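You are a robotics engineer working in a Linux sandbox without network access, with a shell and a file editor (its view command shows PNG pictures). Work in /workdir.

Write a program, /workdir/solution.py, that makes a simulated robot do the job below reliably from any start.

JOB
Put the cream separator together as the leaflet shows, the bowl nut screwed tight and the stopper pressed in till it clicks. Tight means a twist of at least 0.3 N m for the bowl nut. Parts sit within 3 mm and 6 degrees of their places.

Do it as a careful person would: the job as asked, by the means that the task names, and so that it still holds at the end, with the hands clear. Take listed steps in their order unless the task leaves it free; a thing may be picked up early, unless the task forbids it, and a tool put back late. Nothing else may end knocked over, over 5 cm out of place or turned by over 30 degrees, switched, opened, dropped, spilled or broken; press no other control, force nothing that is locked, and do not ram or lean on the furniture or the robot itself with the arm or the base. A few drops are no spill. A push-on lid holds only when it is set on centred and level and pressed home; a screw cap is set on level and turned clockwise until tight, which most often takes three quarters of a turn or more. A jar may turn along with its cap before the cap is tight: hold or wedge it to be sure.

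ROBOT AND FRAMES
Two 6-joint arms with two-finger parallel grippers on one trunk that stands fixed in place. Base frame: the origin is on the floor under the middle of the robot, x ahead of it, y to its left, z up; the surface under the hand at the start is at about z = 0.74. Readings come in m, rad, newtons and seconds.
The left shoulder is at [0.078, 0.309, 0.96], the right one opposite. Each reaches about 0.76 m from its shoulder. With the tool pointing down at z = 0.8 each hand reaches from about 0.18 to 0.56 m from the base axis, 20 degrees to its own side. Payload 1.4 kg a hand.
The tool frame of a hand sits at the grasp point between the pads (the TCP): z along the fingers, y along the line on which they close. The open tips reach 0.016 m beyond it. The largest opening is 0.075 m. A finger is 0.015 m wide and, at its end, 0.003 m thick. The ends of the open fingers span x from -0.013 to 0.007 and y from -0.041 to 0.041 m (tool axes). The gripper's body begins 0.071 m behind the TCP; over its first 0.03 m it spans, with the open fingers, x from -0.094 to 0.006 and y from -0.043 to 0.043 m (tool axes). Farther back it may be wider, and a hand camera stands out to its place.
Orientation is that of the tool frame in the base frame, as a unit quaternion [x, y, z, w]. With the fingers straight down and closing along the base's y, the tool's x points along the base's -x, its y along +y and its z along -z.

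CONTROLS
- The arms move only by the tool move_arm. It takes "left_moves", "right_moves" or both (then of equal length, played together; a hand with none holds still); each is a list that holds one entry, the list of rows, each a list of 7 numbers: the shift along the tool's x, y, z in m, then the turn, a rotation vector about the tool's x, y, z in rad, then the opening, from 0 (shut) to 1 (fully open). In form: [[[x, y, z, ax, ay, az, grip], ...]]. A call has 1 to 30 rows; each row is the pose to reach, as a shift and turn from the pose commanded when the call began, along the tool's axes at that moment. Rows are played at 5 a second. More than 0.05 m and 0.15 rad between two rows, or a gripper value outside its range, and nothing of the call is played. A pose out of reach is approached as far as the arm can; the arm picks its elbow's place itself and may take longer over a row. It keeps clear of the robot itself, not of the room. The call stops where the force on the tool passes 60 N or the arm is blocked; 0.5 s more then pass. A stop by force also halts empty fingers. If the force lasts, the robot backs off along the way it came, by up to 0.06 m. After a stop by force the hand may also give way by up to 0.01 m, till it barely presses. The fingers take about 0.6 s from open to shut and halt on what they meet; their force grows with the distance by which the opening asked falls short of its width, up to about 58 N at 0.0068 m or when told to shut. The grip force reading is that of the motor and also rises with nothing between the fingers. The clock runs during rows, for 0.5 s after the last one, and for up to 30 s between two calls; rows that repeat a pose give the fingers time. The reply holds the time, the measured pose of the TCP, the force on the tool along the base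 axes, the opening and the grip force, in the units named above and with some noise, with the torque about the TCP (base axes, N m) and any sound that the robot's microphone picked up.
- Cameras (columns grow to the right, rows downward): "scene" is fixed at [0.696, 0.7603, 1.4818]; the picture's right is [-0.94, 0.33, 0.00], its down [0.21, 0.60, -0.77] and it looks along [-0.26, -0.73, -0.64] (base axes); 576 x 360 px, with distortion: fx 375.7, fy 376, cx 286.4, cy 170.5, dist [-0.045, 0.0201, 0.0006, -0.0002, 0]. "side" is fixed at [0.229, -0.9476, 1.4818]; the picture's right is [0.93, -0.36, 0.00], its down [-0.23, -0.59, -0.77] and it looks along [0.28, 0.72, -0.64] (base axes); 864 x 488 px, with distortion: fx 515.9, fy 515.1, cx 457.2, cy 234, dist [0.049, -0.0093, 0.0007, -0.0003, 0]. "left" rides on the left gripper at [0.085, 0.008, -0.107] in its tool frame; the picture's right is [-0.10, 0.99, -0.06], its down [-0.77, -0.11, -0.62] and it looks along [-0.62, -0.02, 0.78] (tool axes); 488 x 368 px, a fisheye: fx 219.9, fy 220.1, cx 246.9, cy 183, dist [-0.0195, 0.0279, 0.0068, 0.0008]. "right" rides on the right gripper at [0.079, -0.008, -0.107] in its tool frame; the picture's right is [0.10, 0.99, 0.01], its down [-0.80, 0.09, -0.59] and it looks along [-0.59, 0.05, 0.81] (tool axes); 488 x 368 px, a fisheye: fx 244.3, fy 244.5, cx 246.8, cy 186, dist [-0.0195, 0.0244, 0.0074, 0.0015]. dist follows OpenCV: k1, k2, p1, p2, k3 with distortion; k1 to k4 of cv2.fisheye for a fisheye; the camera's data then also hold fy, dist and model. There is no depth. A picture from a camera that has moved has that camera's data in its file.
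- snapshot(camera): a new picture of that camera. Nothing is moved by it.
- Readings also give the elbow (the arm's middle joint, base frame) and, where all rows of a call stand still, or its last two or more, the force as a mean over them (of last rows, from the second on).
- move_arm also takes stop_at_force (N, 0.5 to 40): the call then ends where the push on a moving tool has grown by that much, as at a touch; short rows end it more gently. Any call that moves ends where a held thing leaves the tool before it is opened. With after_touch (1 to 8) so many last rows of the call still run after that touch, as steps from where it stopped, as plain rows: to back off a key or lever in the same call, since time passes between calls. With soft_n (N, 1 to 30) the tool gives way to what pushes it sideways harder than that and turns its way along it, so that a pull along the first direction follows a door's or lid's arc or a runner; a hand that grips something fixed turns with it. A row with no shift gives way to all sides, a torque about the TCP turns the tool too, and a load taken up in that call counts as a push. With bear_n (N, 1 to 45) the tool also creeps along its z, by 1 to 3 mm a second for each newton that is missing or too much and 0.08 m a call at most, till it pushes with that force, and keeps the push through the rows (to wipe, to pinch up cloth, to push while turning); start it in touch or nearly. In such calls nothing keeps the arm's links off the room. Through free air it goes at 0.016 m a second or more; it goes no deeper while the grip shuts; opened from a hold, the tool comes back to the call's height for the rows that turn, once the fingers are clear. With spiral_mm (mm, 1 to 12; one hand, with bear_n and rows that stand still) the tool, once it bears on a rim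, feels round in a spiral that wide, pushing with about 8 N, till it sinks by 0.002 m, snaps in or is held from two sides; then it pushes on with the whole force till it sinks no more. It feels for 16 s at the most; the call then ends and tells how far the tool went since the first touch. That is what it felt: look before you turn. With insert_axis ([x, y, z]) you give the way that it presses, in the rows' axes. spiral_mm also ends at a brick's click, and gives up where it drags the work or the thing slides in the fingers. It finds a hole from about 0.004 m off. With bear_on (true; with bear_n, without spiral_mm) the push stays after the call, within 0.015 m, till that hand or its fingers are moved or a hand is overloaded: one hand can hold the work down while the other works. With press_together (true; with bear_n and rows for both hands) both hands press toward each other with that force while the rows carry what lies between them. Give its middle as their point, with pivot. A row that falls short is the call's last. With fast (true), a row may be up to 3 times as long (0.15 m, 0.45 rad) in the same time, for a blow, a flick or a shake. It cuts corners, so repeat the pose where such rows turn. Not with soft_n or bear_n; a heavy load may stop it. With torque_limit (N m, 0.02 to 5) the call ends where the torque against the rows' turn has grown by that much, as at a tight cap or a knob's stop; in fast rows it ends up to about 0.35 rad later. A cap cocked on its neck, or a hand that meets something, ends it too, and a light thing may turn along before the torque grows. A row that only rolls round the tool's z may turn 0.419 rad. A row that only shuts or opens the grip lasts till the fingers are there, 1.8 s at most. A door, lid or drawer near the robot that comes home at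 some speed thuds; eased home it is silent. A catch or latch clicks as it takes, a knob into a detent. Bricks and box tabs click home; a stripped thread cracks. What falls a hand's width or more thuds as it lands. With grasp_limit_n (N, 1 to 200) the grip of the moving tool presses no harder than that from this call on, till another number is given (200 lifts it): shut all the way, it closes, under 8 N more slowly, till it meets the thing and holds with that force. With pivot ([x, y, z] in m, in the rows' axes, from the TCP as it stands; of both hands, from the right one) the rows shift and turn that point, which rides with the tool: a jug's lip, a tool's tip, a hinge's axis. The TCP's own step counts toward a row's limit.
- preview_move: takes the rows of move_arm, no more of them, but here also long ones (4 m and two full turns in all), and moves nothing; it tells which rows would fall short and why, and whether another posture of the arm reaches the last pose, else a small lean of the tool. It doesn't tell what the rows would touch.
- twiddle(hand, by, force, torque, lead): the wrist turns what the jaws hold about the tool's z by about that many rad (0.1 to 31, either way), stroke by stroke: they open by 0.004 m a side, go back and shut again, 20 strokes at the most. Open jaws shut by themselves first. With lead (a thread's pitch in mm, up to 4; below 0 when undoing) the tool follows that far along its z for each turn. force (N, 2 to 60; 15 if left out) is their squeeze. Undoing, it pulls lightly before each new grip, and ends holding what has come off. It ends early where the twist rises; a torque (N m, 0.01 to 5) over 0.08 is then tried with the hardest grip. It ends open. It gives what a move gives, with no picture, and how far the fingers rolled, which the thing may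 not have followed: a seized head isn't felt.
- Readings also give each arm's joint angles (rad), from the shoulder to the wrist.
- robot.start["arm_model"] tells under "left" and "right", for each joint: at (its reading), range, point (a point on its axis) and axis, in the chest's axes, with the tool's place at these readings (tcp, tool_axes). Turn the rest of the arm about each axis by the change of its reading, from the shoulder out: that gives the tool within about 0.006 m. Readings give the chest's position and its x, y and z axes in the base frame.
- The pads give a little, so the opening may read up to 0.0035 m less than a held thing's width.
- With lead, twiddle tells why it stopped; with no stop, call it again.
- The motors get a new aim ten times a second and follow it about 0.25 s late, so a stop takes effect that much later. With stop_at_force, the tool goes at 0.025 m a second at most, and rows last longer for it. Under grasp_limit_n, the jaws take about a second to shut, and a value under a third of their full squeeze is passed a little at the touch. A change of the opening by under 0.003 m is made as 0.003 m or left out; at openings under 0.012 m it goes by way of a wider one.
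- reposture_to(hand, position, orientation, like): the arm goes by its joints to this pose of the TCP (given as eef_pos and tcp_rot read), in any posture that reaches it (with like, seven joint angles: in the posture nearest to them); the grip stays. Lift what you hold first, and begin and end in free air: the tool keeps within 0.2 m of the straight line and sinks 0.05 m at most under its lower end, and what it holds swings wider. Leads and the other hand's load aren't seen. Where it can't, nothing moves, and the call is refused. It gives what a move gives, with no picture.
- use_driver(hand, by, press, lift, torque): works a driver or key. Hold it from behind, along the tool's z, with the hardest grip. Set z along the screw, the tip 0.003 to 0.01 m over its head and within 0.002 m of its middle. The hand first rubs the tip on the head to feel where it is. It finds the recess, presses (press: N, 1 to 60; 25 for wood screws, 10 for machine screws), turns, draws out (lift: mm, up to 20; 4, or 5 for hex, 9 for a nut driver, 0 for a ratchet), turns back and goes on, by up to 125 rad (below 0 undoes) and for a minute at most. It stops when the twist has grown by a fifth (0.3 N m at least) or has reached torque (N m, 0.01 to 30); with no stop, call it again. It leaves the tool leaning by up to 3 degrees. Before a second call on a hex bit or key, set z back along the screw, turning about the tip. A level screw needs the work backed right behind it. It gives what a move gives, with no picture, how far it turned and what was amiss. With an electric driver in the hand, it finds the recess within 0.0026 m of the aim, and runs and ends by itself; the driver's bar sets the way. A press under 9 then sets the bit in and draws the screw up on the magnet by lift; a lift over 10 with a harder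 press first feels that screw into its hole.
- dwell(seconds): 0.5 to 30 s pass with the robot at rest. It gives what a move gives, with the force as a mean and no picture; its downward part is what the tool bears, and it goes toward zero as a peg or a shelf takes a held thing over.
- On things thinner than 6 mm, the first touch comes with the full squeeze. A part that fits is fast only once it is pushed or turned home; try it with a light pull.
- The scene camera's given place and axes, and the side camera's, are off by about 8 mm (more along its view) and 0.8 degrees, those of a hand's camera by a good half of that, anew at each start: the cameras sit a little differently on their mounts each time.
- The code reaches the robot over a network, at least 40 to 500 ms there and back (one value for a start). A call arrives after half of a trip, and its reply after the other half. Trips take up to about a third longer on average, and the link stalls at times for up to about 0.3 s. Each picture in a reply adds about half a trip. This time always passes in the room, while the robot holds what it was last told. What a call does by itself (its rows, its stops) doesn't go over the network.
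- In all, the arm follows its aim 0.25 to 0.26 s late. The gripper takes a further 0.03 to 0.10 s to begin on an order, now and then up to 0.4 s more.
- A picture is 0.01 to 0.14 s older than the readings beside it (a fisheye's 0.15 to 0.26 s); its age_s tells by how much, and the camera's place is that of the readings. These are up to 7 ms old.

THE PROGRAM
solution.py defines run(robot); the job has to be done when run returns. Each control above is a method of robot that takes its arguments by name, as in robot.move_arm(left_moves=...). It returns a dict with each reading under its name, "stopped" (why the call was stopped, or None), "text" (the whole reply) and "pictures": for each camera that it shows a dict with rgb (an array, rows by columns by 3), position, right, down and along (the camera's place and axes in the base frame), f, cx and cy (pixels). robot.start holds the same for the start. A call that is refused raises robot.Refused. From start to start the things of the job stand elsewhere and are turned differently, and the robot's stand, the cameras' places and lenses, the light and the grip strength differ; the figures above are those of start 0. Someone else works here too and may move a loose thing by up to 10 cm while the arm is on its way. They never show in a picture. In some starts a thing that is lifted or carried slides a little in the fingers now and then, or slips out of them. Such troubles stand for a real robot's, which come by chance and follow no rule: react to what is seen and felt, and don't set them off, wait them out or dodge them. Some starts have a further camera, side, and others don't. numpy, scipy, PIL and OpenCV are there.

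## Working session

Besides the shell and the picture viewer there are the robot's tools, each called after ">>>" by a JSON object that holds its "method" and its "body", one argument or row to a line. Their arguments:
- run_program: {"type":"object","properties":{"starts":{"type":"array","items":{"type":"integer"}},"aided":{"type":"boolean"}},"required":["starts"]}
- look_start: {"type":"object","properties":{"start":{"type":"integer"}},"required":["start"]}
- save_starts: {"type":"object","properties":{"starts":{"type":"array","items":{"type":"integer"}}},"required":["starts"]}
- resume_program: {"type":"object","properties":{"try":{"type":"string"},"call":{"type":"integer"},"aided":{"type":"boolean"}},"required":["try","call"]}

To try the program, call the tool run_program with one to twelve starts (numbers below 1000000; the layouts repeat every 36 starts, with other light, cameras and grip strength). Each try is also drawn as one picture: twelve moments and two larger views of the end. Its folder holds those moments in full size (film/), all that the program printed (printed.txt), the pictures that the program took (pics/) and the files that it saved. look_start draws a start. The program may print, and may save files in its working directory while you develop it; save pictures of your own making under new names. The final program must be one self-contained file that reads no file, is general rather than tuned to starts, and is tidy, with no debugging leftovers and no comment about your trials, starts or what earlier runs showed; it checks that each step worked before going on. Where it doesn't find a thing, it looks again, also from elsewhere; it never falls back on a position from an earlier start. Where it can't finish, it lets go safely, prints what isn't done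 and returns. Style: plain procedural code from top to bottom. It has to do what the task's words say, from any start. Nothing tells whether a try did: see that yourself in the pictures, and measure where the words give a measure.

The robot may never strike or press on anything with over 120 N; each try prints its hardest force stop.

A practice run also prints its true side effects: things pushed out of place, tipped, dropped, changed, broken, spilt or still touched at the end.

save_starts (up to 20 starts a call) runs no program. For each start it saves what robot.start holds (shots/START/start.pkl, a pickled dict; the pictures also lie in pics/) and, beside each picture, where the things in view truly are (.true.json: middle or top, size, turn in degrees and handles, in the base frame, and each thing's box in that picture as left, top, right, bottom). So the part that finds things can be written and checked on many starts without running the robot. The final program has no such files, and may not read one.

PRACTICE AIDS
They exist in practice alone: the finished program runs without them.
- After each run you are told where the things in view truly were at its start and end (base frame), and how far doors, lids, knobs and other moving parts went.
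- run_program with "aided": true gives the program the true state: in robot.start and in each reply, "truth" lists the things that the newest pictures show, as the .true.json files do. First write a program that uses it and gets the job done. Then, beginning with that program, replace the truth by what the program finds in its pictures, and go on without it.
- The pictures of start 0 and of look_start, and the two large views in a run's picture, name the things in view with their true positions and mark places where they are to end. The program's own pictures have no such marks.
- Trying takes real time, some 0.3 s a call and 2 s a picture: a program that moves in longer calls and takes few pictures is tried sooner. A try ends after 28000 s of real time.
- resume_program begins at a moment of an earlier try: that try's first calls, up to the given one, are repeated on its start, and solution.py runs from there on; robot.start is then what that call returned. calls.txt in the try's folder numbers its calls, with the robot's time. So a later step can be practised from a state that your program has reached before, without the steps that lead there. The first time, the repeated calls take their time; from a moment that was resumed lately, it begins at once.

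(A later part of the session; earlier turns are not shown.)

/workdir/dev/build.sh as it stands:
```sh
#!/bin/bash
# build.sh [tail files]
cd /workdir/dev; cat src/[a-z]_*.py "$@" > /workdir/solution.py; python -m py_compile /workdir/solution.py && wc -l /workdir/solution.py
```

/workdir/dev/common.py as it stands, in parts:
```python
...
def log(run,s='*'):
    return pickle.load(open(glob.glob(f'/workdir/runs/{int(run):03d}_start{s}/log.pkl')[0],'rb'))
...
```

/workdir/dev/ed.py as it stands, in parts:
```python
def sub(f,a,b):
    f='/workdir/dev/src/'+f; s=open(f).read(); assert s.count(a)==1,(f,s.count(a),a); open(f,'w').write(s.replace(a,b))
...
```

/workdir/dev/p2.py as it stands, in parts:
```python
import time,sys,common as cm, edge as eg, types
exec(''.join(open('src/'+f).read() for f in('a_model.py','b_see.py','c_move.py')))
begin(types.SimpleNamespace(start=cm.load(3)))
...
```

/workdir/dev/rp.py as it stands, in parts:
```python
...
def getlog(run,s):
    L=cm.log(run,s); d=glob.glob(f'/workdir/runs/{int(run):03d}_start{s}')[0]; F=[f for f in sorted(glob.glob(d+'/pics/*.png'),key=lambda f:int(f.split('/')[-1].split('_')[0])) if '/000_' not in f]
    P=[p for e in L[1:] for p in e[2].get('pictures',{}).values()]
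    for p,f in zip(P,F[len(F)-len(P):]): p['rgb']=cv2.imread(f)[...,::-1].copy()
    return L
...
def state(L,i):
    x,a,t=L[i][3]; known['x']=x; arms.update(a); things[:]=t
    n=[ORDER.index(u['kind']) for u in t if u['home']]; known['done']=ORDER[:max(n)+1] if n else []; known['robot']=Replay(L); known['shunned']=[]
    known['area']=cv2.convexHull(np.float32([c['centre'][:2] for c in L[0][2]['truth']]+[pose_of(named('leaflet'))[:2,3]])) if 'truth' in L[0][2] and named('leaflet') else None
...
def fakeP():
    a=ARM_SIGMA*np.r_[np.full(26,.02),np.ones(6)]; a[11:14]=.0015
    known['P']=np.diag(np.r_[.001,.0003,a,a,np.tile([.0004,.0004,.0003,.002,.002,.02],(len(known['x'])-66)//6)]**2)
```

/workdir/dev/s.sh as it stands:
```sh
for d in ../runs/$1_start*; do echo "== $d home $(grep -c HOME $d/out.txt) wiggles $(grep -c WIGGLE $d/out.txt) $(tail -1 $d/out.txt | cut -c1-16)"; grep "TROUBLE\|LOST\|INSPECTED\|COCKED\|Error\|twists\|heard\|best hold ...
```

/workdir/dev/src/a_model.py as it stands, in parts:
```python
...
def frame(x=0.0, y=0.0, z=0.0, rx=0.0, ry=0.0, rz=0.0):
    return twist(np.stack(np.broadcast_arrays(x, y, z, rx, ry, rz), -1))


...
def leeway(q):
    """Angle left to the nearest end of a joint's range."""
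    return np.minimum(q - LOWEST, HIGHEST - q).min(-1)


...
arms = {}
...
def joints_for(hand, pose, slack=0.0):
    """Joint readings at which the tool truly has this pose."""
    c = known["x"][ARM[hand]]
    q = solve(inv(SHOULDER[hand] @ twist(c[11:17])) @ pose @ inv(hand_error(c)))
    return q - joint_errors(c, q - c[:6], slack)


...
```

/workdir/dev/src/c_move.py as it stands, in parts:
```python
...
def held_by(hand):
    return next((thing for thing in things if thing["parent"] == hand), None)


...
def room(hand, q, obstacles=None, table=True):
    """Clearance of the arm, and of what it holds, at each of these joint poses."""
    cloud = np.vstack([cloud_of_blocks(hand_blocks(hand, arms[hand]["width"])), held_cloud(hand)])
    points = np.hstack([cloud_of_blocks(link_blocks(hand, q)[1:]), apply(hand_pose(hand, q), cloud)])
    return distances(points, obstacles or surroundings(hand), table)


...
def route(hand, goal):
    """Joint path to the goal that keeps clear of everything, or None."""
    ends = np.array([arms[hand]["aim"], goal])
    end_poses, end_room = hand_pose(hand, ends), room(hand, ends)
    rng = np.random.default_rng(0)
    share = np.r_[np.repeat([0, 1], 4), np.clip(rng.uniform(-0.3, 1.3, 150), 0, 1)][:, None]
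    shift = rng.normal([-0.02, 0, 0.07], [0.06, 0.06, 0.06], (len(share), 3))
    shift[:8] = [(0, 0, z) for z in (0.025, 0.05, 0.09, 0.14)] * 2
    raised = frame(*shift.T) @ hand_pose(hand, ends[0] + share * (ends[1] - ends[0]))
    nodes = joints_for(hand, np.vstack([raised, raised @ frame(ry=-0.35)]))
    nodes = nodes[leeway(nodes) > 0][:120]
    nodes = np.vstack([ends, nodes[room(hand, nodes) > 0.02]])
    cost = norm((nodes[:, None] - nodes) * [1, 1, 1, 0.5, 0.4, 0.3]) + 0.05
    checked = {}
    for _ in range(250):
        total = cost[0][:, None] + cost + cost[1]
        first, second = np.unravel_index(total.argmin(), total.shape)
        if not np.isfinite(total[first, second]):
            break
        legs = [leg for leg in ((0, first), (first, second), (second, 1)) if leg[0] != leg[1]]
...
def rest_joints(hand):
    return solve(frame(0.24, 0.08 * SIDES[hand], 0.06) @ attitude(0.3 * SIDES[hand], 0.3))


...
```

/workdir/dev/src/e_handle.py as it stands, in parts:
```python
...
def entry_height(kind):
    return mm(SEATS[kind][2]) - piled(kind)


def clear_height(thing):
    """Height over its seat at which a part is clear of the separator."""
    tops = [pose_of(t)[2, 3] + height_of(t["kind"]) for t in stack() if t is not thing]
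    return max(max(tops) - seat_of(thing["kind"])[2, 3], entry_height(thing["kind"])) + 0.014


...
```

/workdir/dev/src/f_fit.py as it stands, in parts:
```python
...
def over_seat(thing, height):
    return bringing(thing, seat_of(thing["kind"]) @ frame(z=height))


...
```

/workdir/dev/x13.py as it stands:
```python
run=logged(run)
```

```bash
cd /workdir/dev; cat src/e_handle.py; cat rp.py v.py mv.py
```

```text
# ---------------------------------------------------------------- choosing grips and views

# Ways to hold each part: offset from its axis, height of the fingertips, width there, and room left for the approach.
GRIPS = {"spindle": [(0, 36, 17.6, 24)], "disc": [(0, -7, 58, 20)], "top disc": [(0, 19, 23.6, 24)],
         "hood": [(0, 43.5, 32, 24)], "float": [(0, 12, 13.6, 18)],
         "nut": [(0, 3, 29, 24), (0, 7, 29, 16), (11, 7, 6.5, 10), (-11, 7, 6.5, 10)],
         "milk spout": [(53.4, 30, 3.2, 7), (-53.4, 30, 3.2, 7)],
         "cream spout": [(53.4, 18, 3.2, 10), (-53.4, 18, 3.2, 10)],
         "float chamber": [(53.4, 27, 3.2, 18), (-53.4, 27, 3.2, 18)],
         "hopper": [(0, 12, 24.4, 22), (98.4, 54, 3.2, 20), (-98.4, 54, 3.2, 20)],
         "stopper": [(0, 64, 23.4, 24)]}
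# Where each part sits: the part that centres it, the height of its foot over that one's foot, the height over
# its seat at which it meets its guide, and for a spout the turn of its pipe against the base.
SEATS = {"spindle": ("base", 98.3, 9, None), "disc": ("spindle", 6.4, 46, None),
         "top disc": ("spindle", 5.6, 47, None), "hood": ("spindle", 4.8, 21, None),
         "nut": ("spindle", 58, 10, None), "milk spout": ("base", 98, 7, 110 * DEG),
         "cream spout": ("milk spout", 36.2, 7, -110 * DEG), "float chamber": ("cream spout", 23.8, 7, None),
         "float": ("float chamber", 19, 4, None), "hopper": ("float chamber", 40, 7, None),
         "stopper": ("hopper", 9.5, 15, None)}
DISC_PITCH = 3.0
SCREWED = ("spindle", "nut")
PITCHES = np.arange(-5, 71, 5) * DEG
TURNS = np.arange(0, 360, 7.5) * DEG


def mm(length):
    """A length on the separator, at its present size."""
    return length * MM * known["x"][SCALE]


def resting(thing):
    """A thing's pose, taken as upright unless it clearly leans."""
    pose = pose_of(thing)
    return pose if lean(pose) > 0.06 else frame(*pose[:3, 3], rz=heading(pose))


def stack():
    return [thing for thing in things if "base" in (thing["kind"], thing["parent"])]


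def piled(kind):
    """How far the discs that are on already raise a part's seat."""
    return mm(DISC_PITCH) * known["done"].count("disc") * ("disc" in kind)


def seat_of(kind):
    support, height, _, turn = SEATS[kind]
    below, base = pose_of(named(support)), pose_of(named("base"))
    middle = below[:2, 3] + np.clip(base[:2, 3] - below[:2, 3], -0.0004, 0.0004)
    return frame(*middle, below[2, 3] + mm(height) + piled(kind), rz=heading(base) + (turn or 0))


def entry_height(kind):
    return mm(SEATS[kind][2]) - piled(kind)


def clear_height(thing):
    """Height over its seat at which a part is clear of the separator."""
    tops = [pose_of(t)[2, 3] + height_of(t["kind"]) for t in stack() if t is not thing]
    return max(max(tops) - seat_of(thing["kind"])[2, 3], entry_height(thing["kind"])) + 0.014


def grip_pose(grip, pitch, turn):
    """The tool in the part's frame, with the middle of the fingertips' pads on the place that they hold."""
    drop = 0.0065 * np.cos(pitch) + 0.008 * np.sin(abs(pitch))
    pad = frame(rz=turn) @ frame(y=mm(grip[0]), z=mm(grip[1]) + drop) @ attitude(0, pitch)
    return pad @ frame(0.001, 0, -0.0095)


def opening(grip):
    return min(OPEN, mm(grip[2]) + grip[3] * MM)


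def approach_height(kind, grip):
    """From how far over its grip the hand comes down on a part."""
    top = mm(25) if kind == "hopper" and not grip[0] else height_of(kind)
    return top - mm(grip[1]) + 0.018


def ease(hand, tools, width, close_by, rise):
    """How easily a hand takes each tool pose, and that much higher: 1 is with ease, 0 or less not at all.

    The fingers, and what they hold, may come near the table and the things in close_by.
    """
    flat = tools.reshape(-1, 4, 4)
    both = np.stack([flat, frame(z=rise) @ flat])
    q = joints_for(hand, both)
    spare = np.minimum(leeway(q), (q[..., 2] - LOWEST[2]) / 2).min(0)
    result = np.interp(spare, [-1, 0, 0.04, 0.28], [-1, 0, 0.05, 1])
    able = result > 0
    if able.any():
        blocks = hand_blocks(hand, width)
        body = apply(both[:, able], cloud_of_blocks(blocks[:4]))
        fingers = apply(both[:, able], np.vstack([cloud_of_blocks(blocks[4:]), held_cloud(hand)]))
        arm = cloud_of_blocks(link_blocks(hand, q[:, able])[1:])
        far = bodies(t for t in things if t["parent"] not in SIDES and not any(t is c for c in close_by)) + TRUNK
        every = far + bodies(close_by)
        clear = np.min([distances(body, every), distances(arm, every) - 0.006, distances(fingers, far, False)], (0, 1))
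        result[able] = np.minimum(result[able], np.interp(clear / MM, [-99, -4, 0, 4, 17], [-1, 0, 0.008, 0.04, 1]))
    for failed in [goal for arm, goal in known["shunned"] if arm == hand]:
        result *= 1 - 0.9 * np.exp(-4 * norm(q[1] - failed) ** 2) * (result > 0)
    return (result * (1 - 0.12 * norm(q[0, :, 4:]) * (result > 0))).reshape(tools.shape[:-2])


def fit_of_hand(hand, kind, grip):
    """For each pitch, how well the hand keeps off the part itself and off the chamber that a float goes into."""
    blocks = hand_blocks(hand, opening(grip))
    walls = [(SHAPES[kind]["solids"][0], scaled(np.eye(4), known["x"][SCALE]))]
    if kind == "float":
        walls.append((SHAPES["float chamber"]["solids"][0], scaled(frame(z=-mm(SEATS[kind][1])), known["x"][SCALE])))
    points = apply(grip_pose(grip, PITCHES, 0), cloud_of_blocks(blocks[:4] + blocks[8:]))
    return np.clip((distances(points, walls, table=False) - 0.003) / 0.01, 0, 1)


def grip_ease(hand, kind, pose, close_by, rise):
    """The ease of every grip, pitch and turn for a part at a pose."""
    table = []
    for grip in GRIPS[kind]:
        tools = pose @ grip_pose(grip, PITCHES[:, None], TURNS)
        worth = fit_of_hand(hand, kind, grip) * (1 - 0.4 * abs(PITCHES - 15 * DEG)) * (1 - 0.006 * abs(grip[0]))
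        off_pipe = abs(wrap(TURNS + np.sign(grip[0]) * np.pi / 2)) > 0.7 * ("spout" in kind) - 0.01
        reach = ease(hand, tools, opening(grip), close_by, max(rise, approach_height(kind, grip)))
        table.append(np.maximum(reach, 0) * worth[:, None] * off_pipe)
    return np.array(table)


def seat_ease(hand, thing):
    """The ease of the grips at a part's seat; one that is turned there needs the firmest and room for a stroke."""
    kind = thing["kind"]
    there = grip_ease(hand, kind, seat_of(kind), stack() + [thing], entry_height(kind) + 0.014)
    if kind in SCREWED:
        there[1:] = 0
        return np.minimum.accumulate([np.roll(there, k, 2) for k in range(14)])[4:].mean(0)
    return there


def easiest(kind, start, here, there):
    """The easiest way between two places: its ease, the hand, the grip, the hold, and the part's turn on the way.

    A spout that cannot be turned far enough in one go is put down as near to its right turn as can be.
    """
    options, spins = [], wrap(TURNS - TURNS[:, None])
    for hand in SIDES:
        both = 1 / (1 / (here[hand][..., None] + 1e-9) + 1 / (there[hand][:, :, None] + 1e-9))
        if "spout" in kind:
            both *= np.where(abs(spins) < 0.01, 1, 0.5 * np.exp(-abs(spins)))
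        both *= max(0.1, 1 - 0.9 * norm(start[:2, 3] - SHOULDER[hand][:2, 3]))
        g, p, t, u = np.unravel_index(both.argmax(), both.shape)
        grip = GRIPS[kind][g]
        options.append((both[g, p, t, u], hand, grip, grip_pose(grip, PITCHES[p], TURNS[t]), spins[t, u]))
    return max(options, key=lambda option: option[0])


def free_spots(thing):
    """Some places on the table, among those of the parts, where a thing can stand."""
    rng = np.random.default_rng(len(known["x"]))
    x, y, turn = rng.uniform([0.2, -0.45, -np.pi], [0.6, 0.45, np.pi], (600, 3)).T
    spots = frame(x, y, known["x"][TABLE], rz=turn)
    spots = spots[[cv2.pointPolygonTest(known["area"], spot, False) > 0 for spot in zip(x, y)]]
    others = bodies(t for t in things if t is not thing)
    clear = distances(apply(scaled(spots, size_of(thing)), cloud_of(thing["kind"])), others, table=False)
    return spots[clear > 0.018][:16]


def under(pose):
    """The rack and the peg on which a part at this pose stands, if it does."""
    if pose[2, 3] < known["x"][TABLE] + 0.005:
        return []
    return [t for t in things
            if t["kind"] == "rack" or t["kind"] == "peg" and norm(pose_of(t)[:2, 3] - pose[:2, 3]) < 0.015]


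def best_place(thing, places, close_by, rise, enough):
    """Of these places for a held part, one that suits the arm, or None; turns it there no more than need be."""
    spins = wrap(TURNS)
    tools = bringing(thing, places[:, None] @ frame(rz=spins))
    easy = ease(thing["parent"], tools, opening(thing["grip"]), close_by, rise).clip(0, enough) * np.exp(-abs(spins))
    if not easy.any():
        return None
    place, turn = np.unravel_index(easy.argmax(), easy.shape)
    thing["spin"] += spins[turn]
    if turn: say('RESPIN', spins[turn] / DEG, easy.max())
    return places[place]


def choose(thing):
    """How to take a part: hand, grip, hold and turn, and a spot on the table if it has to stop over there."""
    kind, start = thing["kind"], resting(thing)
    beside = stack() if thing["parent"] == "base" else [thing] + under(start)
    here = {hand: grip_ease(hand, kind, start, beside, 0) for hand in SIDES}
    there = {hand: seat_ease(hand, thing) for hand in SIDES}
    best, *way = *easiest(kind, start, here, there), None
    for spot in free_spots(thing) if best < 0.025 else []:
        stop = {hand: grip_ease(hand, kind, spot, [thing], 0.035) for hand in SIDES}
        first, second = easiest(kind, start, here, stop), easiest(kind, spot, stop, there)
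        worth = 1 / (1 / first[0] + 3 / second[0])
        if worth > best:
            best, way = worth, [*first[1:], spot]
    say('choose', kind, round(best, 3), way[0], way[1][0], round((np.pi - lean(way[2])) / DEG), round(way[3] / DEG), way[4] is not None and way[4][:2, 3] * 1e3)
    if best < 0.0002:
        raise Trouble("neither hand can take the %s" % kind)
    return way


def look(hand):
    picture = photograph(hand)
    take_in(picture)
    say('  look', hand, [(t['kind'][:7], round(float(t['match']), 2)) for t in things if t.get('match') is not None and (t['match'] < .2 or t['parent'] != 'table')])
    return picture


def view(hand, points, without=(), elevation=0.6):
    """Takes a free hand's camera to where it sees these points well, unless it does so already."""
    rng, middle, count = np.random.default_rng(0), points.mean(0), 1500
    ray = unit(np.c_[-rng.uniform(0.0, 0.45, count), rng.uniform(-0.35, 0.35, count), np.ones(count)])
    offset = mount(hand)[:3, 3] + ray * rng.uniform(0.16, 0.34, (count, 1))
    turned = attitude(rng.uniform(-2, 2, count), rng.uniform(-0.1, 1.4, count))
    q = joints_for(hand, frame(*middle) @ turned @ frame(*-offset.T))
    q = np.vstack([arms[hand]["q"], q[leeway(q) > 0.05][:300]])
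    cameras = hand_pose(hand, q) @ mount(hand)
    towards, other = cameras[:, :3, 3] - middle, unit(camera_pose(OTHER[hand])[:2, 3] - middle[:2])
    merit = -4 * norm(towards) - 1.5 * abs(np.arcsin(unit(towards)[:, 2]) - elevation) - 0.15 * abs(q[:, 4])
    merit -= 0.6 * abs(unit(towards[:, :2]) @ other) * bool(held_by(OTHER[hand]))
    merit[0] += 0.25
    merit[room(hand, q) < np.r_[0.03, np.full(len(q) - 1, 0.045)]] = -np.inf
    screens = surroundings(hand, without)
    own, picture = hand_blocks(hand, arms[hand]["width"]), known["robot"].start["pictures"][hand]
    best = np.argsort(-merit)[:25]
    for k in best:
        fingers = [(b, hand_pose(hand, q[k]) @ place) for b, place in own]
        shown = in_view(picture, project(picture, apply(inv(cameras[k]), points)))
        merit[k] += 2 * np.mean(shown & ~concealed(points, cameras[k, :3, 3], screens + fingers))
    best = best[merit[best].argmax()]
    if best and np.isfinite(merit[best]):
        path = route(hand, q[best])
        if path is not None:
            play(hand, paced(path))


def view_thing(hand, thing, elevation=0.6):
    points = apply(scaled(pose_of(thing), size_of(thing)), cloud_of(thing["kind"]))
    view(hand, points[::len(points) // 30 + 1], [thing], elevation)
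import time,sys,glob,pickle,types,common as cm, edge as eg
exec(''.join(open(f).read() for f in sorted(glob.glob('/workdir/dev/src/[a-z]_*.py'))))
def say(*a): print(*a)
def getlog(run,s):
    L=cm.log(run,s); d=glob.glob(f'/workdir/runs/{int(run):03d}_start{s}')[0]; F=[f for f in sorted(glob.glob(d+'/pics/*.png'),key=lambda f:int(f.split('/')[-1].split('_')[0])) if '/000_' not in f]
    P=[p for e in L[1:] for p in e[2].get('pictures',{}).values()]
    for p,f in zip(P,F[len(F)-len(P):]): p['rgb']=cv2.imread(f)[...,::-1].copy()
    return L
class Replay:
    def __init__(s,L): s.L=L; s.i=0; s.start=L[0][2]
    def __getattr__(s,n):
        def f(**k):
            s.i+=1; assert s.L[s.i][0]==n,(s.i,n,s.L[s.i][0]); return s.L[s.i][2]
        return f
def overlay(p,k=2,only=None):
    im=cm.up(p['rgb'],k); cam=camera_pose(p['hand'])
    for t in things:
        if only and t['kind'] not in only or not(SHAPES[t['kind']]['solids'] or SHAPES[t['kind']]['lines']): continue
        pose=scaled(pose_of(t),size_of(t)); P=visible_outline(p,t['kind'],cam,pose,screens_for(t))[0]
        for u,v in (project(p,apply(inv(cam)@pose,P))+.5)*k-.5: cv2.circle(im,(int(u*16),int(v*16)),9,(0,255,0),-1,cv2.LINE_AA,4)
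    return np.ascontiguousarray(im[::-1,::-1])
KN={'brass':'top disc','milk':'milk spout','cream':'cream spout','chamber':'float chamber'}
def compare(tr):
    O,s=eg.things(tr); o=[]
    for (n,c),t in zip(O,tr):
        T=[pose_of(x) for x in things if x['kind']==KN.get(n,n)]
        if not T: o.append(n+' MISSING'); continue
        T=min(T,key=lambda T:norm(T[:3,3]-c)); o.append('%s %.0f'%(n[:3],norm(T[:2,3]-c[:2])*1e3)+(' (%.0f)'%(wrap(heading(T)-t['yaw']*DEG)/DEG) if n in('milk','cream') else ''))
    print('  s %.3f/%.3f'%(known['x'][0],s),'dz %.1f'%((known['x'][1]-O[0][1][2])*1e3),'yaw %.1f/%d'%(heading(pose_of(named('base')))/DEG,tr[-1]['yaw']+90),*o)
def at(L,i):
    """state after processing snapshot i"""
    x,a,t=L[min(i+1,len(L)-1)][3]; known['x']=x; arms.update(L[i][3][1]); things[:]=t
    h=L[i][1]['camera']; return prepare(L[i][2]['pictures'][h],h)
def crop(p,P,r=60,k=4,over=True,gain=1):
    u,v=project(p,apply(inv(camera_pose(p['hand'])),np.array([P])))[0]; im=overlay(p,k)[::-1,::-1] if over else cm.up(p['rgb'],k)
    im=cv2.getRectSubPix(np.ascontiguousarray(im),(2*r*k,2*r*k),(u*k,v*k))[::-1,::-1]
    return (255*(im/255.)**(1/gain)).astype(np.uint8)
def survey_pics(L,n=16):
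    begin(Replay(L)); P=[]
    for i,e in enumerate(L):
        if e[0]=='snapshot' and len(P)<n:
            arms.update({h:dict(a) for h,a in e[3][1].items()}); P.append(prepare(e[2]['pictures'][e[1]['camera']],e[1]['camera']))
    return P
def state(L,i):
    x,a,t=L[i][3]; known['x']=x; arms.update(a); things[:]=t
    n=[ORDER.index(u['kind']) for u in t if u['home']]; known['done']=ORDER[:max(n)+1] if n else []; known['robot']=Replay(L); known['shunned']=[]
    known['area']=cv2.convexHull(np.float32([c['centre'][:2] for c in L[0][2]['truth']]+[pose_of(named('leaflet'))[:2,3]])) if 'truth' in L[0][2] and named('leaflet') else None
def truth_at(L,i,name):
    while L[i][0]!='snapshot': i-=1
    return [(t['centre'],t['foot_top_z'],t['tilt']) for t in L[i][2].get('truth',[]) if name in t['name']]
def fakeP():
    a=ARM_SIGMA*np.r_[np.full(26,.02),np.ones(6)]; a[11:14]=.0015
    known['P']=np.diag(np.r_[.001,.0003,a,a,np.tile([.0004,.0004,.0003,.002,.002,.02],(len(known['x'])-66)//6)]**2)
# v.py run start kind idx...
exec(open('rp.py').read())
L=getlog(sys.argv[1],sys.argv[2]); ims=[]
for i in map(int,sys.argv[4:]):
    while L[i][0]!='snapshot': i-=1
    p=at(L,i); T=[t for t in things if t['kind']==sys.argv[3]]
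    if not T: ims.append(cm.label(overlay(p,1),i)); continue
    t=max(T,key=lambda t:(t['parent'] in SIDES,t['parent']=='base')); P=pose_of(t)[:3,3]
    ims+=[cm.label(crop(p,P,50,3,False),i),crop(p,P,50,3)]
cm.save('a.png',cm.sheet(ims,6 if T else 3))
# mv.py run: things that moved without being held
import common as cm,sys,glob,numpy as np
for d in sorted(glob.glob('../runs/%03d_start*'%int(sys.argv[1]))):
    s=d.split('start')[1]; L=cm.log(sys.argv[1],s); last={}; o=[]; clock=0
    for i,e in enumerate(L):
        clock=e[2].get('clock',clock)
        if e[0] not in('snapshot','start'): continue
        for t in e[2].get('truth',[]):
            c=np.array(t['centre']); n=t['name']
            if 'cone' in n: continue
            if n in last and last[n] is not None:
                if abs(c[2]-last[n][1][2])>.004: last[n]=None; continue
                if np.linalg.norm(c-last[n][1])>.008: o.append('%s calls %d-%d t=%.0f by %.0f'%(n,last[n][0],i,clock,np.linalg.norm(c-last[n][1])*1e3))
            if last.get(n,1) is not None: last[n]=(i,c)
    print(s,o)
```

```bash
cd /workdir/dev; grep -n "" ../runs/019_start4/out.txt | grep -B12 -A14 "no clear way" | cut -c1-190 | head -60
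python - <<'E'
import common as cm
for s in (4,101,106,107):
    L=cm.log(19,s)
    print(s,[(i,[l for l in e[2]['text'].split('\n') if 'heard' in l]) for i,e in enumerate(L) if 'heard' in e[2].get('text','')])
E
```

```text
271:473   look right []
272:473   released 0.56 -0.4 -0.2 -0.9 lean 0.3 turn 62.5 T(506 7 894 yaw 150 tilt 0) 
273:473 HOME nut
274:473 axis [0. 0.] [-0.3 -0.3] [-0.2  0.4] [-0.3 -0.1] [-0.1 -0.1]
275:473 choose milk spout 0.085 right 53.4 30 0 False
276:476   look right []
277:476 pick milk spout right 0.5870512851977884 [-0.6  0.  -0.5 -5.1 -3.  -8.3]
278:479   look right []
279:479  down 0.6084559539438693 [-0.   1.1  0.6  1.4 -1.2  6. ]
280:480  shut 0.0027 0.0031
281:483   look right [('milk sp', 0.54)]
282:483  hold 0.5396891775074731 [-0.4  0.4 -0.9 13.9 -1.9 10.3] 0.0027 T(411 -394 775 yaw -112 tilt 0)
283:484 TROUBLE no clear way for the right arm
284:486 TROUBLE no clear way for the right arm
285:488 RESPIN -7.500000000000043 0.0175461153819669
286:492   look right [('milk sp', 0.56), ('hood', 0.52), ('spindle', 0.6)]
287:492  hold 0.5567582659941811 [-0.4  0.5 -0.9 13.   0.9 12.1] 0.0027 T(506 6 896 yaw 100 tilt 1)
288:492   above -1.5 0.7 58.7 lean 0.6 turn -7.6 T(506 6 896 yaw 100 tilt 1) 
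289:497   look left [('milk sp', 0.47), ('nut', 0.31)]
290:497   other 1.0 -0.9 14.4 lean 0.6 turn -7.7 T(506 7 853 yaw 100 tilt 0) 
291:500   entry -0.5 -0.6 9.5 lean 0.3 turn -7.5  
292:501   lowered 0.7 1.2 -0.8 lean 0.4 turn -7.5  F[-1.0, -2.0, -0.9] M[-0.05, 0.04, 0.0]  
293:506   look right [('milk sp', 0.61), ('hood', 0.5), ('nut', 0.48)]
294:507   look left [('milk sp', 0.5), ('hood', 0.31), ('nut', 0.31)]
295:507   released 0.61 0.5 -0.5 -1.2 lean 0.3 turn -7.9 T(506 7 838 yaw 100 tilt 0) 
296:507 choose milk spout 0.162 left -53.4 25 0 False
297:511   look left [('milk sp', 0.55), ('hood', 0.4), ('nut', 0.66)]
298:511 pick milk spout left 0.5460390756270955 [-1.6  0.6 -1.6  2.  -2.8  1.7]
4 [(680, ['heard: snap'])]
101 [(716, ['heard: snap'])]
106 [(636, ['heard: snap'])]
107 [(606, ['heard: snap'])]
```

```bash
cd /workdir/dev; cat > /tmp/a.py <<'E'
exec(open('rp.py').read())
np.set_printoptions(precision=3,suppress=True,linewidth=200)
L=getlog(19,4); state(L,484); fakeP()
t=held_by('right'); hand='right'; entry=entry_height(t['kind'])
heights = np.linspace(clear_height(t), entry + 0.01, 9)
Q=joints_for(hand, over_seat(t, heights)); print(heights,leeway(Q),room(hand,Q),sep='\n')
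print(arms[hand]['q'],room(hand,arms[hand]['q'][None]),arms['left']['q']-rest_joints('left'))
for q in Q:
    p=route(hand,q); print(q,p is not None)
E
python /tmp/a.py
```

```text
Traceback (most recent call last):
  File "/tmp/a.py", line 1, in <module>
    exec(open('rp.py').read())
    ~~~~^^^^^^^^^^^^^^^^^^^^^^
  File "<string>", line 1, in <module>
ModuleNotFoundError: No module named 'common'
```

```bash
cd /workdir/dev; PYTHONPATH=. python /tmp/a.py
```

```text
Traceback (most recent call last):
  File "/tmp/a.py", line 1, in <module>
    exec(open('rp.py').read())
    ~~~~^^^^^^^^^^^^^^^^^^^^^^
  File "<string>", line 1, in <module>
  File "/workdir/dev/common.py", line 1, in <module>
    import json,glob,pickle,numpy as np,cv2
ModuleNotFoundError: No module named 'cv2'
```

```bash
cd /workdir/dev; cp /tmp/a.py a.py; python a.py
```

```text
[0.081 0.073 0.065 0.057 0.049 0.041 0.033 0.025 0.017]
[-0.259 -0.259 -0.1   -0.027  0.028  0.075  0.117  0.156  0.193]
[0.032 0.03  0.026 0.025 0.024 0.021 0.014 0.008 0.006]
[-0.156  0.759  1.435  1.093 -0.528 -1.834] [0.031] [ 0.002  0.003 -0.005  0.    -0.002 -0.005]
[0.531 1.084 0.241 1.739 0.504 1.321] True
[0.531 1.097 0.241 1.726 0.504 1.321] True
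[0.531 1.024 0.42  1.62  0.504 1.321] False
[0.531 0.982 0.536 1.547 0.504 1.32 ] False
[0.531 0.957 0.615 1.492 0.504 1.32 ] False
[0.531 0.941 0.678 1.445 0.504 1.32 ] False
[0.531 0.929 0.732 1.403 0.504 1.32 ] False
[0.531 0.921 0.779 1.364 0.504 1.32 ] False
[0.532 0.916 0.821 1.327 0.504 1.32 ] False
```

```bash
cd /workdir/dev; cat ed.py; python - <<'E'
from ed import *
sub('c_move.py','''    nodes = joints_for(hand, np.vstack([raised, raised @ frame(ry=-0.35)]))
    nodes = nodes[leeway(nodes) > 0][:120]
''','''    swung = [ends[0] + part * (ends[1] - ends[0]) - [0, angle, 0, 0, 0, 0]
             for part in (0, 0.5, 1) for angle in (0.07, 0.15, 0.3, 0.5)]
    nodes = np.vstack([swung, joints_for(hand, np.vstack([raised, raised @ frame(ry=-0.35)]))])
    nodes = nodes[leeway(nodes) > 0][:130]
''')
E
python a.py
```

```text
def sub(f,a,b):
    f='/workdir/dev/src/'+f; s=open(f).read(); assert s.count(a)==1,(f,s.count(a),a); open(f,'w').write(s.replace(a,b))
def fn(f,name,text):
    """replace a top-level function"""
    f='/workdir/dev/src/'+f; s=open(f).read(); a=s.index('\ndef %s('%name)+1; b=s.find('\n\n\n',a); b=len(s)-1 if b<0 else b
    open(f,'w').write(s[:a]+text.strip('\n')+s[b:] if text else s[:a]+s[b+3:])
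[0.081 0.073 0.065 0.057 0.049 0.041 0.033 0.025 0.017]
[-0.259 -0.259 -0.1   -0.027  0.028  0.075  0.117  0.156  0.193]
[0.032 0.03  0.026 0.025 0.024 0.021 0.014 0.008 0.006]
[-0.156  0.759  1.435  1.093 -0.528 -1.834] [0.031] [ 0.002  0.003 -0.005  0.    -0.002 -0.005]
[0.531 1.084 0.241 1.739 0.504 1.321] True
[0.531 1.097 0.241 1.726 0.504 1.321] True
[0.531 1.024 0.42  1.62  0.504 1.321] False
[0.531 0.982 0.536 1.547 0.504 1.32 ] False
[0.531 0.957 0.615 1.492 0.504 1.32 ] True
[0.531 0.941 0.678 1.445 0.504 1.32 ] True
[0.531 0.929 0.732 1.403 0.504 1.32 ] True
[0.531 0.921 0.779 1.364 0.504 1.32 ] True
[0.532 0.916 0.821 1.327 0.504 1.32 ] True
```

```bash
cd /workdir/dev; bash build.sh tlog.py x13.py
```

```text
2023 /workdir/solution.py
```

>>> {"method": "run_program", "body": {
  "starts": [108,109,110,111,112,113,114,115,116,117,118,119],
  "aided": true
}}

```text
start 108: the program ran to its end; ended at 1566 s after 801 calls; force stops 0; side effects: none; picture: runs/020_start108/film.png
truly, at the start (base frame, m): bowl spindle middle [0.589, -0.185, 0.776], turned 28.0 degrees; cone disc middle [0.422, 0.363, 0.776], turned -93.0 degrees; cone disc middle [0.418, 0.28, 0.776], turned -93.0 degrees; cone disc middle [0.413, 0.197, 0.776], turned -93.0 degrees; cone disc middle [0.409, 0.113, 0.776], turned -93.0 degrees; cone disc middle [0.509, 0.358, 0.776], turned -93.0 degrees; cone disc middle [0.505, 0.275, 0.776], turned -93.0 degrees; brass top disc middle [0.5, 0.192, 0.783], turned -93.0 degrees; bowl hood middle [0.387, -0.158, 0.768], turned 151.0 degrees; white milk spout middle [0.383, -0.506, 0.765], turned -102.0 degrees; yellow cream spout middle [0.676, 0.283, 0.756], turned 155.0 degrees; float chamber middle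 [0.656, 0.104, 0.764], turned -96.0 degrees; blue float middle [0.38, -0.253, 0.753], turned 158.0 degrees; milk hopper middle [0.622, -0.436, 0.782], turned 134.0 degrees; bowl nut middle [0.357, -0.359, 0.747], turned 138.0 degrees; black stopper middle [0.496, 0.109, 0.808], turned -93.0 degrees
truly, at the end (base frame, m): bowl spindle middle [0.565, -0.045, 0.877], turned 80.0 degrees; cone disc middle [0.564, -0.045, 0.863], turned 163.0 degrees; cone disc middle [0.564, -0.045, 0.866], turned -77.0 degrees; cone disc middle [0.564, -0.045, 0.857], turned -99.0 degrees; cone disc middle [0.564, -0.045, 0.86], turned -114.0 degrees; bowl hood middle [0.565, -0.045, 0.875], turned -176.0 degrees; white milk spout middle [0.554, -0.009, 0.867], turned 105.0 degrees; yellow cream spout middle [0.548, -0.081, 0.895], turned -113.0 degrees; float chamber middle [0.563, -0.045, 0.928], turned -95.0 degrees; blue float middle [0.565, -0.046, 0.937], turned -123.0 degrees; milk hopper middle [0.565, -0.046, 0.988], turned 176.0 degrees; bowl nut middle [0.565, -0.045, 0.909], turned -163.0 degrees; black stopper middle [0.565, -0.046, 0.998], turned -80.0 degrees
A step failed: no clear way for the left arm.
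The separator is put together.

start 109: the program ran to its end; ended at 638 s after 328 calls; force stops 0; side effects: sep disc2 on the floor; picture: runs/020_start109/film.png
truly, at the start (base frame, m): bowl spindle middle [0.297, -0.041, 0.764], turned -8.0 degrees; cone disc middle [0.345, 0.277, 0.765], turned -93.0 degrees; cone disc middle [0.341, 0.203, 0.765], turned -93.0 degrees; cone disc middle [0.337, 0.129, 0.765], turned -93.0 degrees; cone disc middle [0.333, 0.055, 0.765], turned -93.0 degrees; cone disc middle [0.423, 0.272, 0.765], turned -93.0 degrees; cone disc middle [0.419, 0.198, 0.765], turned -93.0 degrees; brass top disc middle [0.414, 0.125, 0.771], turned -93.0 degrees; bowl hood middle [0.385, -0.256, 0.757], turned -154.0 degrees; white milk spout middle [0.597, 0.319, 0.755], turned 2.0 degrees; yellow cream spout middle [0.326, -0.429, 0.747], turned 71.0 degrees; float chamber middle [0.577, 0.045, 0.754], turned -113.0 degrees; blue float middle [0.576, -0.292, 0.744], turned 22.0 degrees; milk hopper middle [0.553, -0.461, 0.77], turned 180.0 degrees; bowl nut middle [0.298, -0.192, 0.738], turned 138.0 degrees; black stopper middle [0.41, 0.051, 0.793], turned -93.0 degrees
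truly, at the end (base frame, m): bowl spindle middle [0.482, -0.118, 0.855], turned -3.0 degrees; cone disc middle [0.482, -0.118, 0.842], turned -53.0 degrees; cone disc middle [0.226, 0.218, 0.001], turned 132.0 degrees; cone disc middle [0.337, 0.129, 0.765], turned -93.0 degrees; cone disc middle [0.333, 0.055, 0.765], turned -93.0 degrees; cone disc middle [0.483, -0.118, 0.837], turned -88.0 degrees; cone disc middle [0.483, -0.118, 0.84], turned -74.0 degrees; brass top disc middle [0.414, 0.125, 0.771], turned -93.0 degrees; bowl hood middle [0.385, -0.256, 0.757], turned -154.0 degrees; white milk spout middle [0.597, 0.319, 0.755], turned 2.0 degrees; yellow cream spout middle [0.326, -0.429, 0.747], turned 71.0 degrees; float chamber middle [0.577, 0.045, 0.754], turned -113.0 degrees; blue float middle [0.576, -0.292, 0.744], turned 22.0 degrees; milk hopper middle [0.553, -0.461, 0.77], turned 180.0 degrees; bowl nut middle [0.298, -0.192, 0.738], turned 138.0 degrees; black stopper middle [0.41, 0.051, 0.793], turned -93.0 degrees
A step failed: a pose is out of reach.
A step failed: the disc is not where it was.
A step failed: neither hand can take the disc.
A step failed: neither hand can take the disc.
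A step failed: neither hand can take the disc.
A step failed: neither hand can take the disc.
A step failed: neither hand can take the disc.
A step failed: neither hand can take the disc.
A step failed: neither hand can take the disc.
A step failed: neither hand can take the disc.
Not done: disc, disc, disc, top disc, hood, nut, milk spout, cream spout, float chamber, float, hopper, stopper

start 110: the simulator could not run this start; take another

start 111: the simulator could not run this start; take another

start 112: the simulator could not run this start; take another

start 113: the simulator could not run this start; take another

start 114: the program ran to its end; ended at 1530 s after 771 calls; force stops 0; side effects: none; picture: runs/020_start114/film.png
truly, at the start (base frame, m): bowl spindle middle [0.373, -0.017, 0.778], turned -67.0 degrees; cone disc middle [0.385, 0.361, 0.779], turned -93.0 degrees; cone disc middle [0.381, 0.283, 0.779], turned -93.0 degrees; cone disc middle [0.378, 0.205, 0.779], turned -93.0 degrees; cone disc middle [0.374, 0.128, 0.779], turned -93.0 degrees; cone disc middle [0.467, 0.357, 0.779], turned -93.0 degrees; cone disc middle [0.463, 0.28, 0.779], turned -93.0 degrees; brass top disc middle [0.459, 0.202, 0.785], turned -93.0 degrees; bowl hood middle [0.367, -0.248, 0.771], turned -97.0 degrees; white milk spout middle [0.353, -0.352, 0.768], turned 134.0 degrees; yellow cream spout middle [0.618, 0.402, 0.76], turned 148.0 degrees; float chamber middle [0.63, 0.151, 0.768], turned -131.0 degrees; blue float middle [0.446, -0.13, 0.757], turned 54.0 degrees; milk hopper middle [0.543, -0.293, 0.785], turned -101.0 degrees; bowl nut middle [0.671, -0.101, 0.751], turned 140.0 degrees; black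 stopper middle [0.456, 0.124, 0.809], turned -93.0 degrees
truly, at the end (base frame, m): bowl spindle middle [0.528, -0.038, 0.874], turned -101.0 degrees; cone disc middle [0.528, -0.038, 0.86], turned 172.0 degrees; cone disc middle [0.528, -0.038, 0.863], turned 176.0 degrees; cone disc middle [0.528, -0.038, 0.866], turned -64.0 degrees; cone disc middle [0.528, -0.038, 0.869], turned -142.0 degrees; cone disc middle [0.528, -0.038, 0.855], turned -83.0 degrees; cone disc middle [0.528, -0.038, 0.858], turned -79.0 degrees; brass top disc middle [0.528, -0.038, 0.878], turned -118.0 degrees; bowl hood middle [0.528, -0.037, 0.871], turned -149.0 degrees; white milk spout middle [0.515, -0.004, 0.864], turned 110.0 degrees; yellow cream spout middle [0.513, -0.071, 0.89], turned -112.0 degrees; float chamber middle [0.527, -0.037, 0.921], turned -129.0 degrees; blue float middle [0.526, -0.036, 0.929], turned 50.0 degrees; milk hopper middle [0.528, -0.038, 0.977], turned -79.0 degrees; bowl nut middle [0.528, -0.038, 0.903], turned 157.0 degrees; black stopper middle [0.528, -0.038, 0.986], turned 0.0 degrees
A step failed: no clear way for the left arm.
A step failed: no clear way for the left arm.
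A step failed: no clear way for the left arm.
The separator is put together.

start 115: the simulator could not run this start; take another

start 116: the simulator could not run this start; take another

start 117: the simulator could not run this start; take another

start 118: the program ran to its end; ended at 1386 s after 670 calls; force stops 0; side effects: none; picture: runs/020_start118/film.png
truly, at the start (base frame, m): bowl spindle middle [0.329, -0.153, 0.776], turned 50.0 degrees; cone disc middle [0.312, 0.288, 0.776], turned -92.0 degrees; cone disc middle [0.31, 0.202, 0.776], turned -92.0 degrees; cone disc middle [0.307, 0.116, 0.776], turned -92.0 degrees; cone disc middle [0.305, 0.03, 0.776], turned -92.0 degrees; cone disc middle [0.402, 0.285, 0.776], turned -92.0 degrees; cone disc middle [0.4, 0.199, 0.776], turned -92.0 degrees; brass top disc middle [0.398, 0.113, 0.783], turned -92.0 degrees; bowl hood middle [0.577, -0.214, 0.768], turned -1.0 degrees; white milk spout middle [0.575, 0.248, 0.765], turned -62.0 degrees; yellow cream spout middle [0.315, -0.506, 0.755], turned 120.0 degrees; float chamber middle [0.536, 0.043, 0.764], turned 10.0 degrees; blue float middle [0.711, -0.256, 0.752], turned 72.0 degrees; milk hopper middle [0.522, -0.482, 0.783], turned -101.0 degrees; bowl nut middle [0.446, -0.346, 0.746], turned 30.0 degrees; black stopper middle [0.395, 0.027, 0.809], turned -92.0 degrees
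truly, at the end (base frame, m): cone disc middle [0.466, -0.121, 0.866], turned -56.0 degrees; cone disc middle [0.466, -0.121, 0.87], turned -41.0 degrees; cone disc middle [0.465, -0.121, 0.873], turned -143.0 degrees; cone disc middle [0.466, -0.12, 0.876], turned -161.0 degrees; cone disc middle [0.466, -0.12, 0.86], turned -85.0 degrees; cone disc middle [0.466, -0.121, 0.863], turned -56.0 degrees; brass top disc middle [0.466, -0.121, 0.886], turned -77.0 degrees; bowl hood middle [0.467, -0.121, 0.878], turned 5.0 degrees; white milk spout middle [0.455, -0.084, 0.87], turned 108.0 degrees; yellow cream spout middle [0.452, -0.158, 0.899], turned -113.0 degrees; float chamber middle [0.467, -0.121, 0.934], turned 12.0 degrees; blue float middle [0.466, -0.121, 0.942], turned 86.0 degrees; milk hopper middle [0.467, -0.12, 0.996], turned -61.0 degrees; black stopper middle [0.467, -0.12, 1.005], turned -62.0 degrees
A step failed: no clear way for the right arm.
A step failed: no clear way for the left arm.
The separator is put together.

start 119: the program ran to its end; ended at 207 s after 86 calls; force stops 0; side effects: none; picture: runs/020_start119/film.png
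truly, at the start (base frame, m): bowl spindle middle [0.363, -0.117, 0.769], turned 89.0 degrees; cone disc middle [0.254, 0.399, 0.77], turned -84.0 degrees; cone disc middle [0.262, 0.322, 0.77], turned -84.0 degrees; cone disc middle [0.269, 0.246, 0.77], turned -84.0 degrees; cone disc middle [0.277, 0.17, 0.77], turned -84.0 degrees; cone disc middle [0.334, 0.407, 0.77], turned -84.0 degrees; cone disc middle [0.342, 0.33, 0.77], turned -84.0 degrees; brass top disc middle [0.349, 0.254, 0.776], turned -84.0 degrees; bowl hood middle [0.241, 0.041, 0.762], turned -16.0 degrees; white milk spout middle [0.346, -0.297, 0.76], turned 165.0 degrees; yellow cream spout middle [0.517, 0.467, 0.751], turned 69.0 degrees; float chamber middle [0.497, 0.243, 0.759], turned -119.0 degrees; blue float middle [0.598, 0.032, 0.748], turned -25.0 degrees; milk hopper middle [0.548, -0.368, 0.775], turned -145.0 degrees; bowl nut middle [0.333, 0.006, 0.742], turned 68.0 degrees; black stopper middle [0.357, 0.178, 0.799], turned -84.0 degrees
truly, at the end (base frame, m): bowl spindle middle [0.453, 0.027, 0.863], turned 177.0 degrees; cone disc middle [0.254, 0.399, 0.77], turned -84.0 degrees; cone disc middle [0.262, 0.322, 0.77], turned -84.0 degrees; cone disc middle [0.269, 0.246, 0.77], turned -84.0 degrees; cone disc middle [0.277, 0.17, 0.77], turned -84.0 degrees; cone disc middle [0.334, 0.407, 0.77], turned -84.0 degrees; cone disc middle [0.342, 0.33, 0.77], turned -84.0 degrees; brass top disc middle [0.349, 0.254, 0.776], turned -84.0 degrees; bowl hood middle [0.241, 0.041, 0.762], turned -16.0 degrees; white milk spout middle [0.346, -0.297, 0.76], turned 165.0 degrees; yellow cream spout middle [0.517, 0.467, 0.751], turned 69.0 degrees; float chamber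 middle [0.497, 0.243, 0.759], turned -119.0 degrees; blue float middle [0.598, 0.032, 0.748], turned -25.0 degrees; milk hopper middle [0.548, -0.368, 0.775], turned -145.0 degrees; bowl nut middle [0.333, 0.006, 0.742], turned 68.0 degrees; black stopper middle [0.357, 0.178, 0.799], turned -84.0 degrees
A step failed: neither hand can take the disc.
A step failed: neither hand can take the disc.
A step failed: neither hand can take the disc.
A step failed: neither hand can take the disc.
A step failed: neither hand can take the disc.
A step failed: neither hand can take the disc.
A step failed: neither hand can take the disc.
A step failed: neither hand can take the disc.
A step failed: neither hand can take the disc.
A step failed: neither hand can take the disc.
Not done: disc, disc, disc, disc, disc, disc, top disc, hood, nut, milk spout, cream spout, float chamber, float, hopper, stopper
```

```bash
cd /workdir/dev; bash s.sh 020 8
```

```text
== ../runs/020_start108 home 16 wiggles 6 802 real 3225.04
501   twists [0.2, 0.33, 0.4, 0.41, 0.42, 0.39, 0.3, 0.2, 0.18, 0.24, 0.28, 0.34] 58.3
522   twists [0.29, 0.38, 0.47, 0.53, 0.49, 0.45, 0.46, 0.45, 0.35, 0.29, 0.22, 0.2] 58.1
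535   twists [0.27, 0.38, 0.48, 0.56, 0.57] 58.4
729 TROUBLE no clear way for the left arm
762   press 24 w 0.0236 -6.5 0.3 -8.0 lean 1.7 turn 14.9  F[-1.5, 0.2, 11.2] M[0.06, -0.25, 0.05]  heard: snap
786   centre [4.8 1.1] [-0.9, -0.2, 0.1]
787   centre [4.3 1. ] [-2.4, -0.5, 0.8]
788   centre [3.3 0.6] [-2.7, -0.8, -0.9]
A step failed: no clear way for the left arm.
The separator is put together.
== ../runs/020_start109 home 4 wiggles 3 329 real 1315.99
256 TROUBLE a pose is out of reach
275 TROUBLE the disc is not where it was
328 TROUBLE neither hand can take the disc
328 TROUBLE neither hand can take the disc
328 TROUBLE neither hand can take the disc
328 TROUBLE neither hand can take the disc
328 TROUBLE neither hand can take the disc
328 TROUBLE neither hand can take the disc
A step failed: neither hand can take the disc.
Not done: disc, disc, disc, top disc, hood, nut, milk spout, cream spout, float chamber, float, hopper, stopper
== ../runs/020_start110 home  wiggles  
== ../runs/020_start111 home  wiggles  
== ../runs/020_start112 home  wiggles  
== ../runs/020_start113 home  wiggles  
== ../runs/020_start114 home 16 wiggles 1 772 real 2865.44
65 SLID
467   twists [0.16, 0.26, 0.36, 0.31, 0.39, 0.36, 0.45, 0.48, 0.47, 0.48, 0.51, 0.55] 52.2
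652 TROUBLE no clear way for the left arm
654 TROUBLE no clear way for the left arm
656 TROUBLE no clear way for the left arm
708   press 19 w 0.0221 -3.2 -1.7 -7.5 lean 1.8 turn 97.2  F[-3.7, -1.6, 12.8] M[0.28, -0.17, 0.01]  heard: snap
730   centre [-2.8 -1.5] [2.5, 1.8, 0.1]
731   centre [-3.1 -1. ] [3.9, 2.8, 2.1]
A step failed: no clear way for the left arm.
The separator is put together.
== ../runs/020_start115 home  wiggles  
== ../runs/020_start116 home  wiggles  
== ../runs/020_start117 home  wiggles  
== ../runs/020_start118 home 16 wiggles 1 671 real 2607.77
419   twists [0.18, 0.32, 0.51, 0.55, 0.62] 52.2
610 TROUBLE no clear way for the right arm
622 TROUBLE no clear way for the left arm
A step failed: no clear way for the left arm.
The separator is put together.
== ../runs/020_start119 home 1 wiggles 0 87 real 873.2271
85 TROUBLE neither hand can take the disc
85 TROUBLE neither hand can take the disc
85 TROUBLE neither hand can take the disc
85 TROUBLE neither hand can take the disc
85 TROUBLE neither hand can take the disc
85 TROUBLE neither hand can take the disc
85 TROUBLE neither hand can take the disc
85 TROUBLE neither hand can take the disc
A step failed: neither hand can take the disc.
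Not done: disc, disc, disc, disc, disc, disc, top disc, hood, nut, milk spout, cream spout, float chamber, float, hopper, stoppergrep: ../runs/020_start110/out.txt: No such file or directory
grep: ../runs/020_start110/out.txt: No such file or directory
tail: cannot open '../runs/020_start110/out.txt' for reading: No such file or directory
grep: ../runs/020_start110/out.txt: No such file or directory
grep: ../runs/020_start111/out.txt: No such file or directory
grep: ../runs/020_start111/out.txt: No such file or directory
tail: cannot open '../runs/020_start111/out.txt' for reading: No such file or directory
grep: ../runs/020_start111/out.txt: No such file or directory
grep: ../runs/020_start112/out.txt: No such file or directory
grep: ../runs/020_start112/out.txt: No such file or directory
tail: cannot open '../runs/020_start112/out.txt' for reading: No such file or directory
grep: ../runs/020_start112/out.txt: No such file or directory
grep: ../runs/020_start113/out.txt: No such file or directory
grep: ../runs/020_start113/out.txt: No such file or directory
tail: cannot open '../runs/020_start113/out.txt' for reading: No such file or directory
grep: ../runs/020_start113/out.txt: No such file or directory
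grep: ../runs/020_start115/out.txt: No such file or directory
grep: ../runs/020_start115/out.txt: No such file or directory
tail: cannot open '../runs/020_start115/out.txt' for reading: No such file or directory
grep: ../runs/020_start115/out.txt: No such file or directory
grep: ../runs/020_start116/out.txt: No such file or directory
grep: ../runs/020_start116/out.txt: No such file or directory
tail: cannot open '../runs/020_start116/out.txt' for reading: No such file or directory
grep: ../runs/020_start116/out.txt: No such file or directory
grep: ../runs/020_start117/out.txt: No such file or directory
grep: ../runs/020_start117/out.txt: No such file or directory
tail: cannot open '../runs/020_start117/out.txt' for reading: No such file or directory
grep: ../runs/020_start117/out.txt: No such file or directory
```

```bash
cd /workdir; for s in 110 111 115; do ls -la runs/020_start$s | head; ls runs/020_start$s/pics 2>/dev/null | wc -l; done; df -h /workdir | tail -1; free -m; du -sh runs
```

```text
total 108
drwxr-xr-x  4 agent agent  4096 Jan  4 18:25 .
drwxr-xr-x 56 agent agent  4096 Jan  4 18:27 ..
drwxr-xr-x  2 agent agent  4096 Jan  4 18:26 .link
drwxr-xr-x  2 agent agent  4096 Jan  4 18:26 pics
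-rw-r--r--  1 agent agent     0 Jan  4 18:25 printed.txt
-rw-r--r--  1 agent agent 92948 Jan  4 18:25 solution.py
40
total 108
drwxr-xr-x  4 agent agent  4096 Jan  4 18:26 .
drwxr-xr-x 56 agent agent  4096 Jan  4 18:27 ..
drwxr-xr-x  2 agent agent  4096 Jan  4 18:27 .link
drwxr-xr-x  2 agent agent  4096 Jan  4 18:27 pics
-rw-r--r--  1 agent agent     0 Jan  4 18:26 printed.txt
-rw-r--r--  1 agent agent 92948 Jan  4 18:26 solution.py
40
total 108
drwxr-xr-x  4 agent agent  4096 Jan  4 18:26 .
drwxr-xr-x 56 agent agent  4096 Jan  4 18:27 ..
drwxr-xr-x  2 agent agent  4096 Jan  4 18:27 .link
drwxr-xr-x  2 agent agent  4096 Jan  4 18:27 pics
-rw-r--r--  1 agent agent     0 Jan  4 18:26 printed.txt
-rw-r--r--  1 agent agent 92948 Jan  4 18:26 solution.py
40
/dev/vda        252G  3.7G   78G   5% /
               total        used        free      shared  buff/cache   available
Mem:            3984         283        3788          13          72        3700
Swap:              0           0           0
2.0G	runs
```

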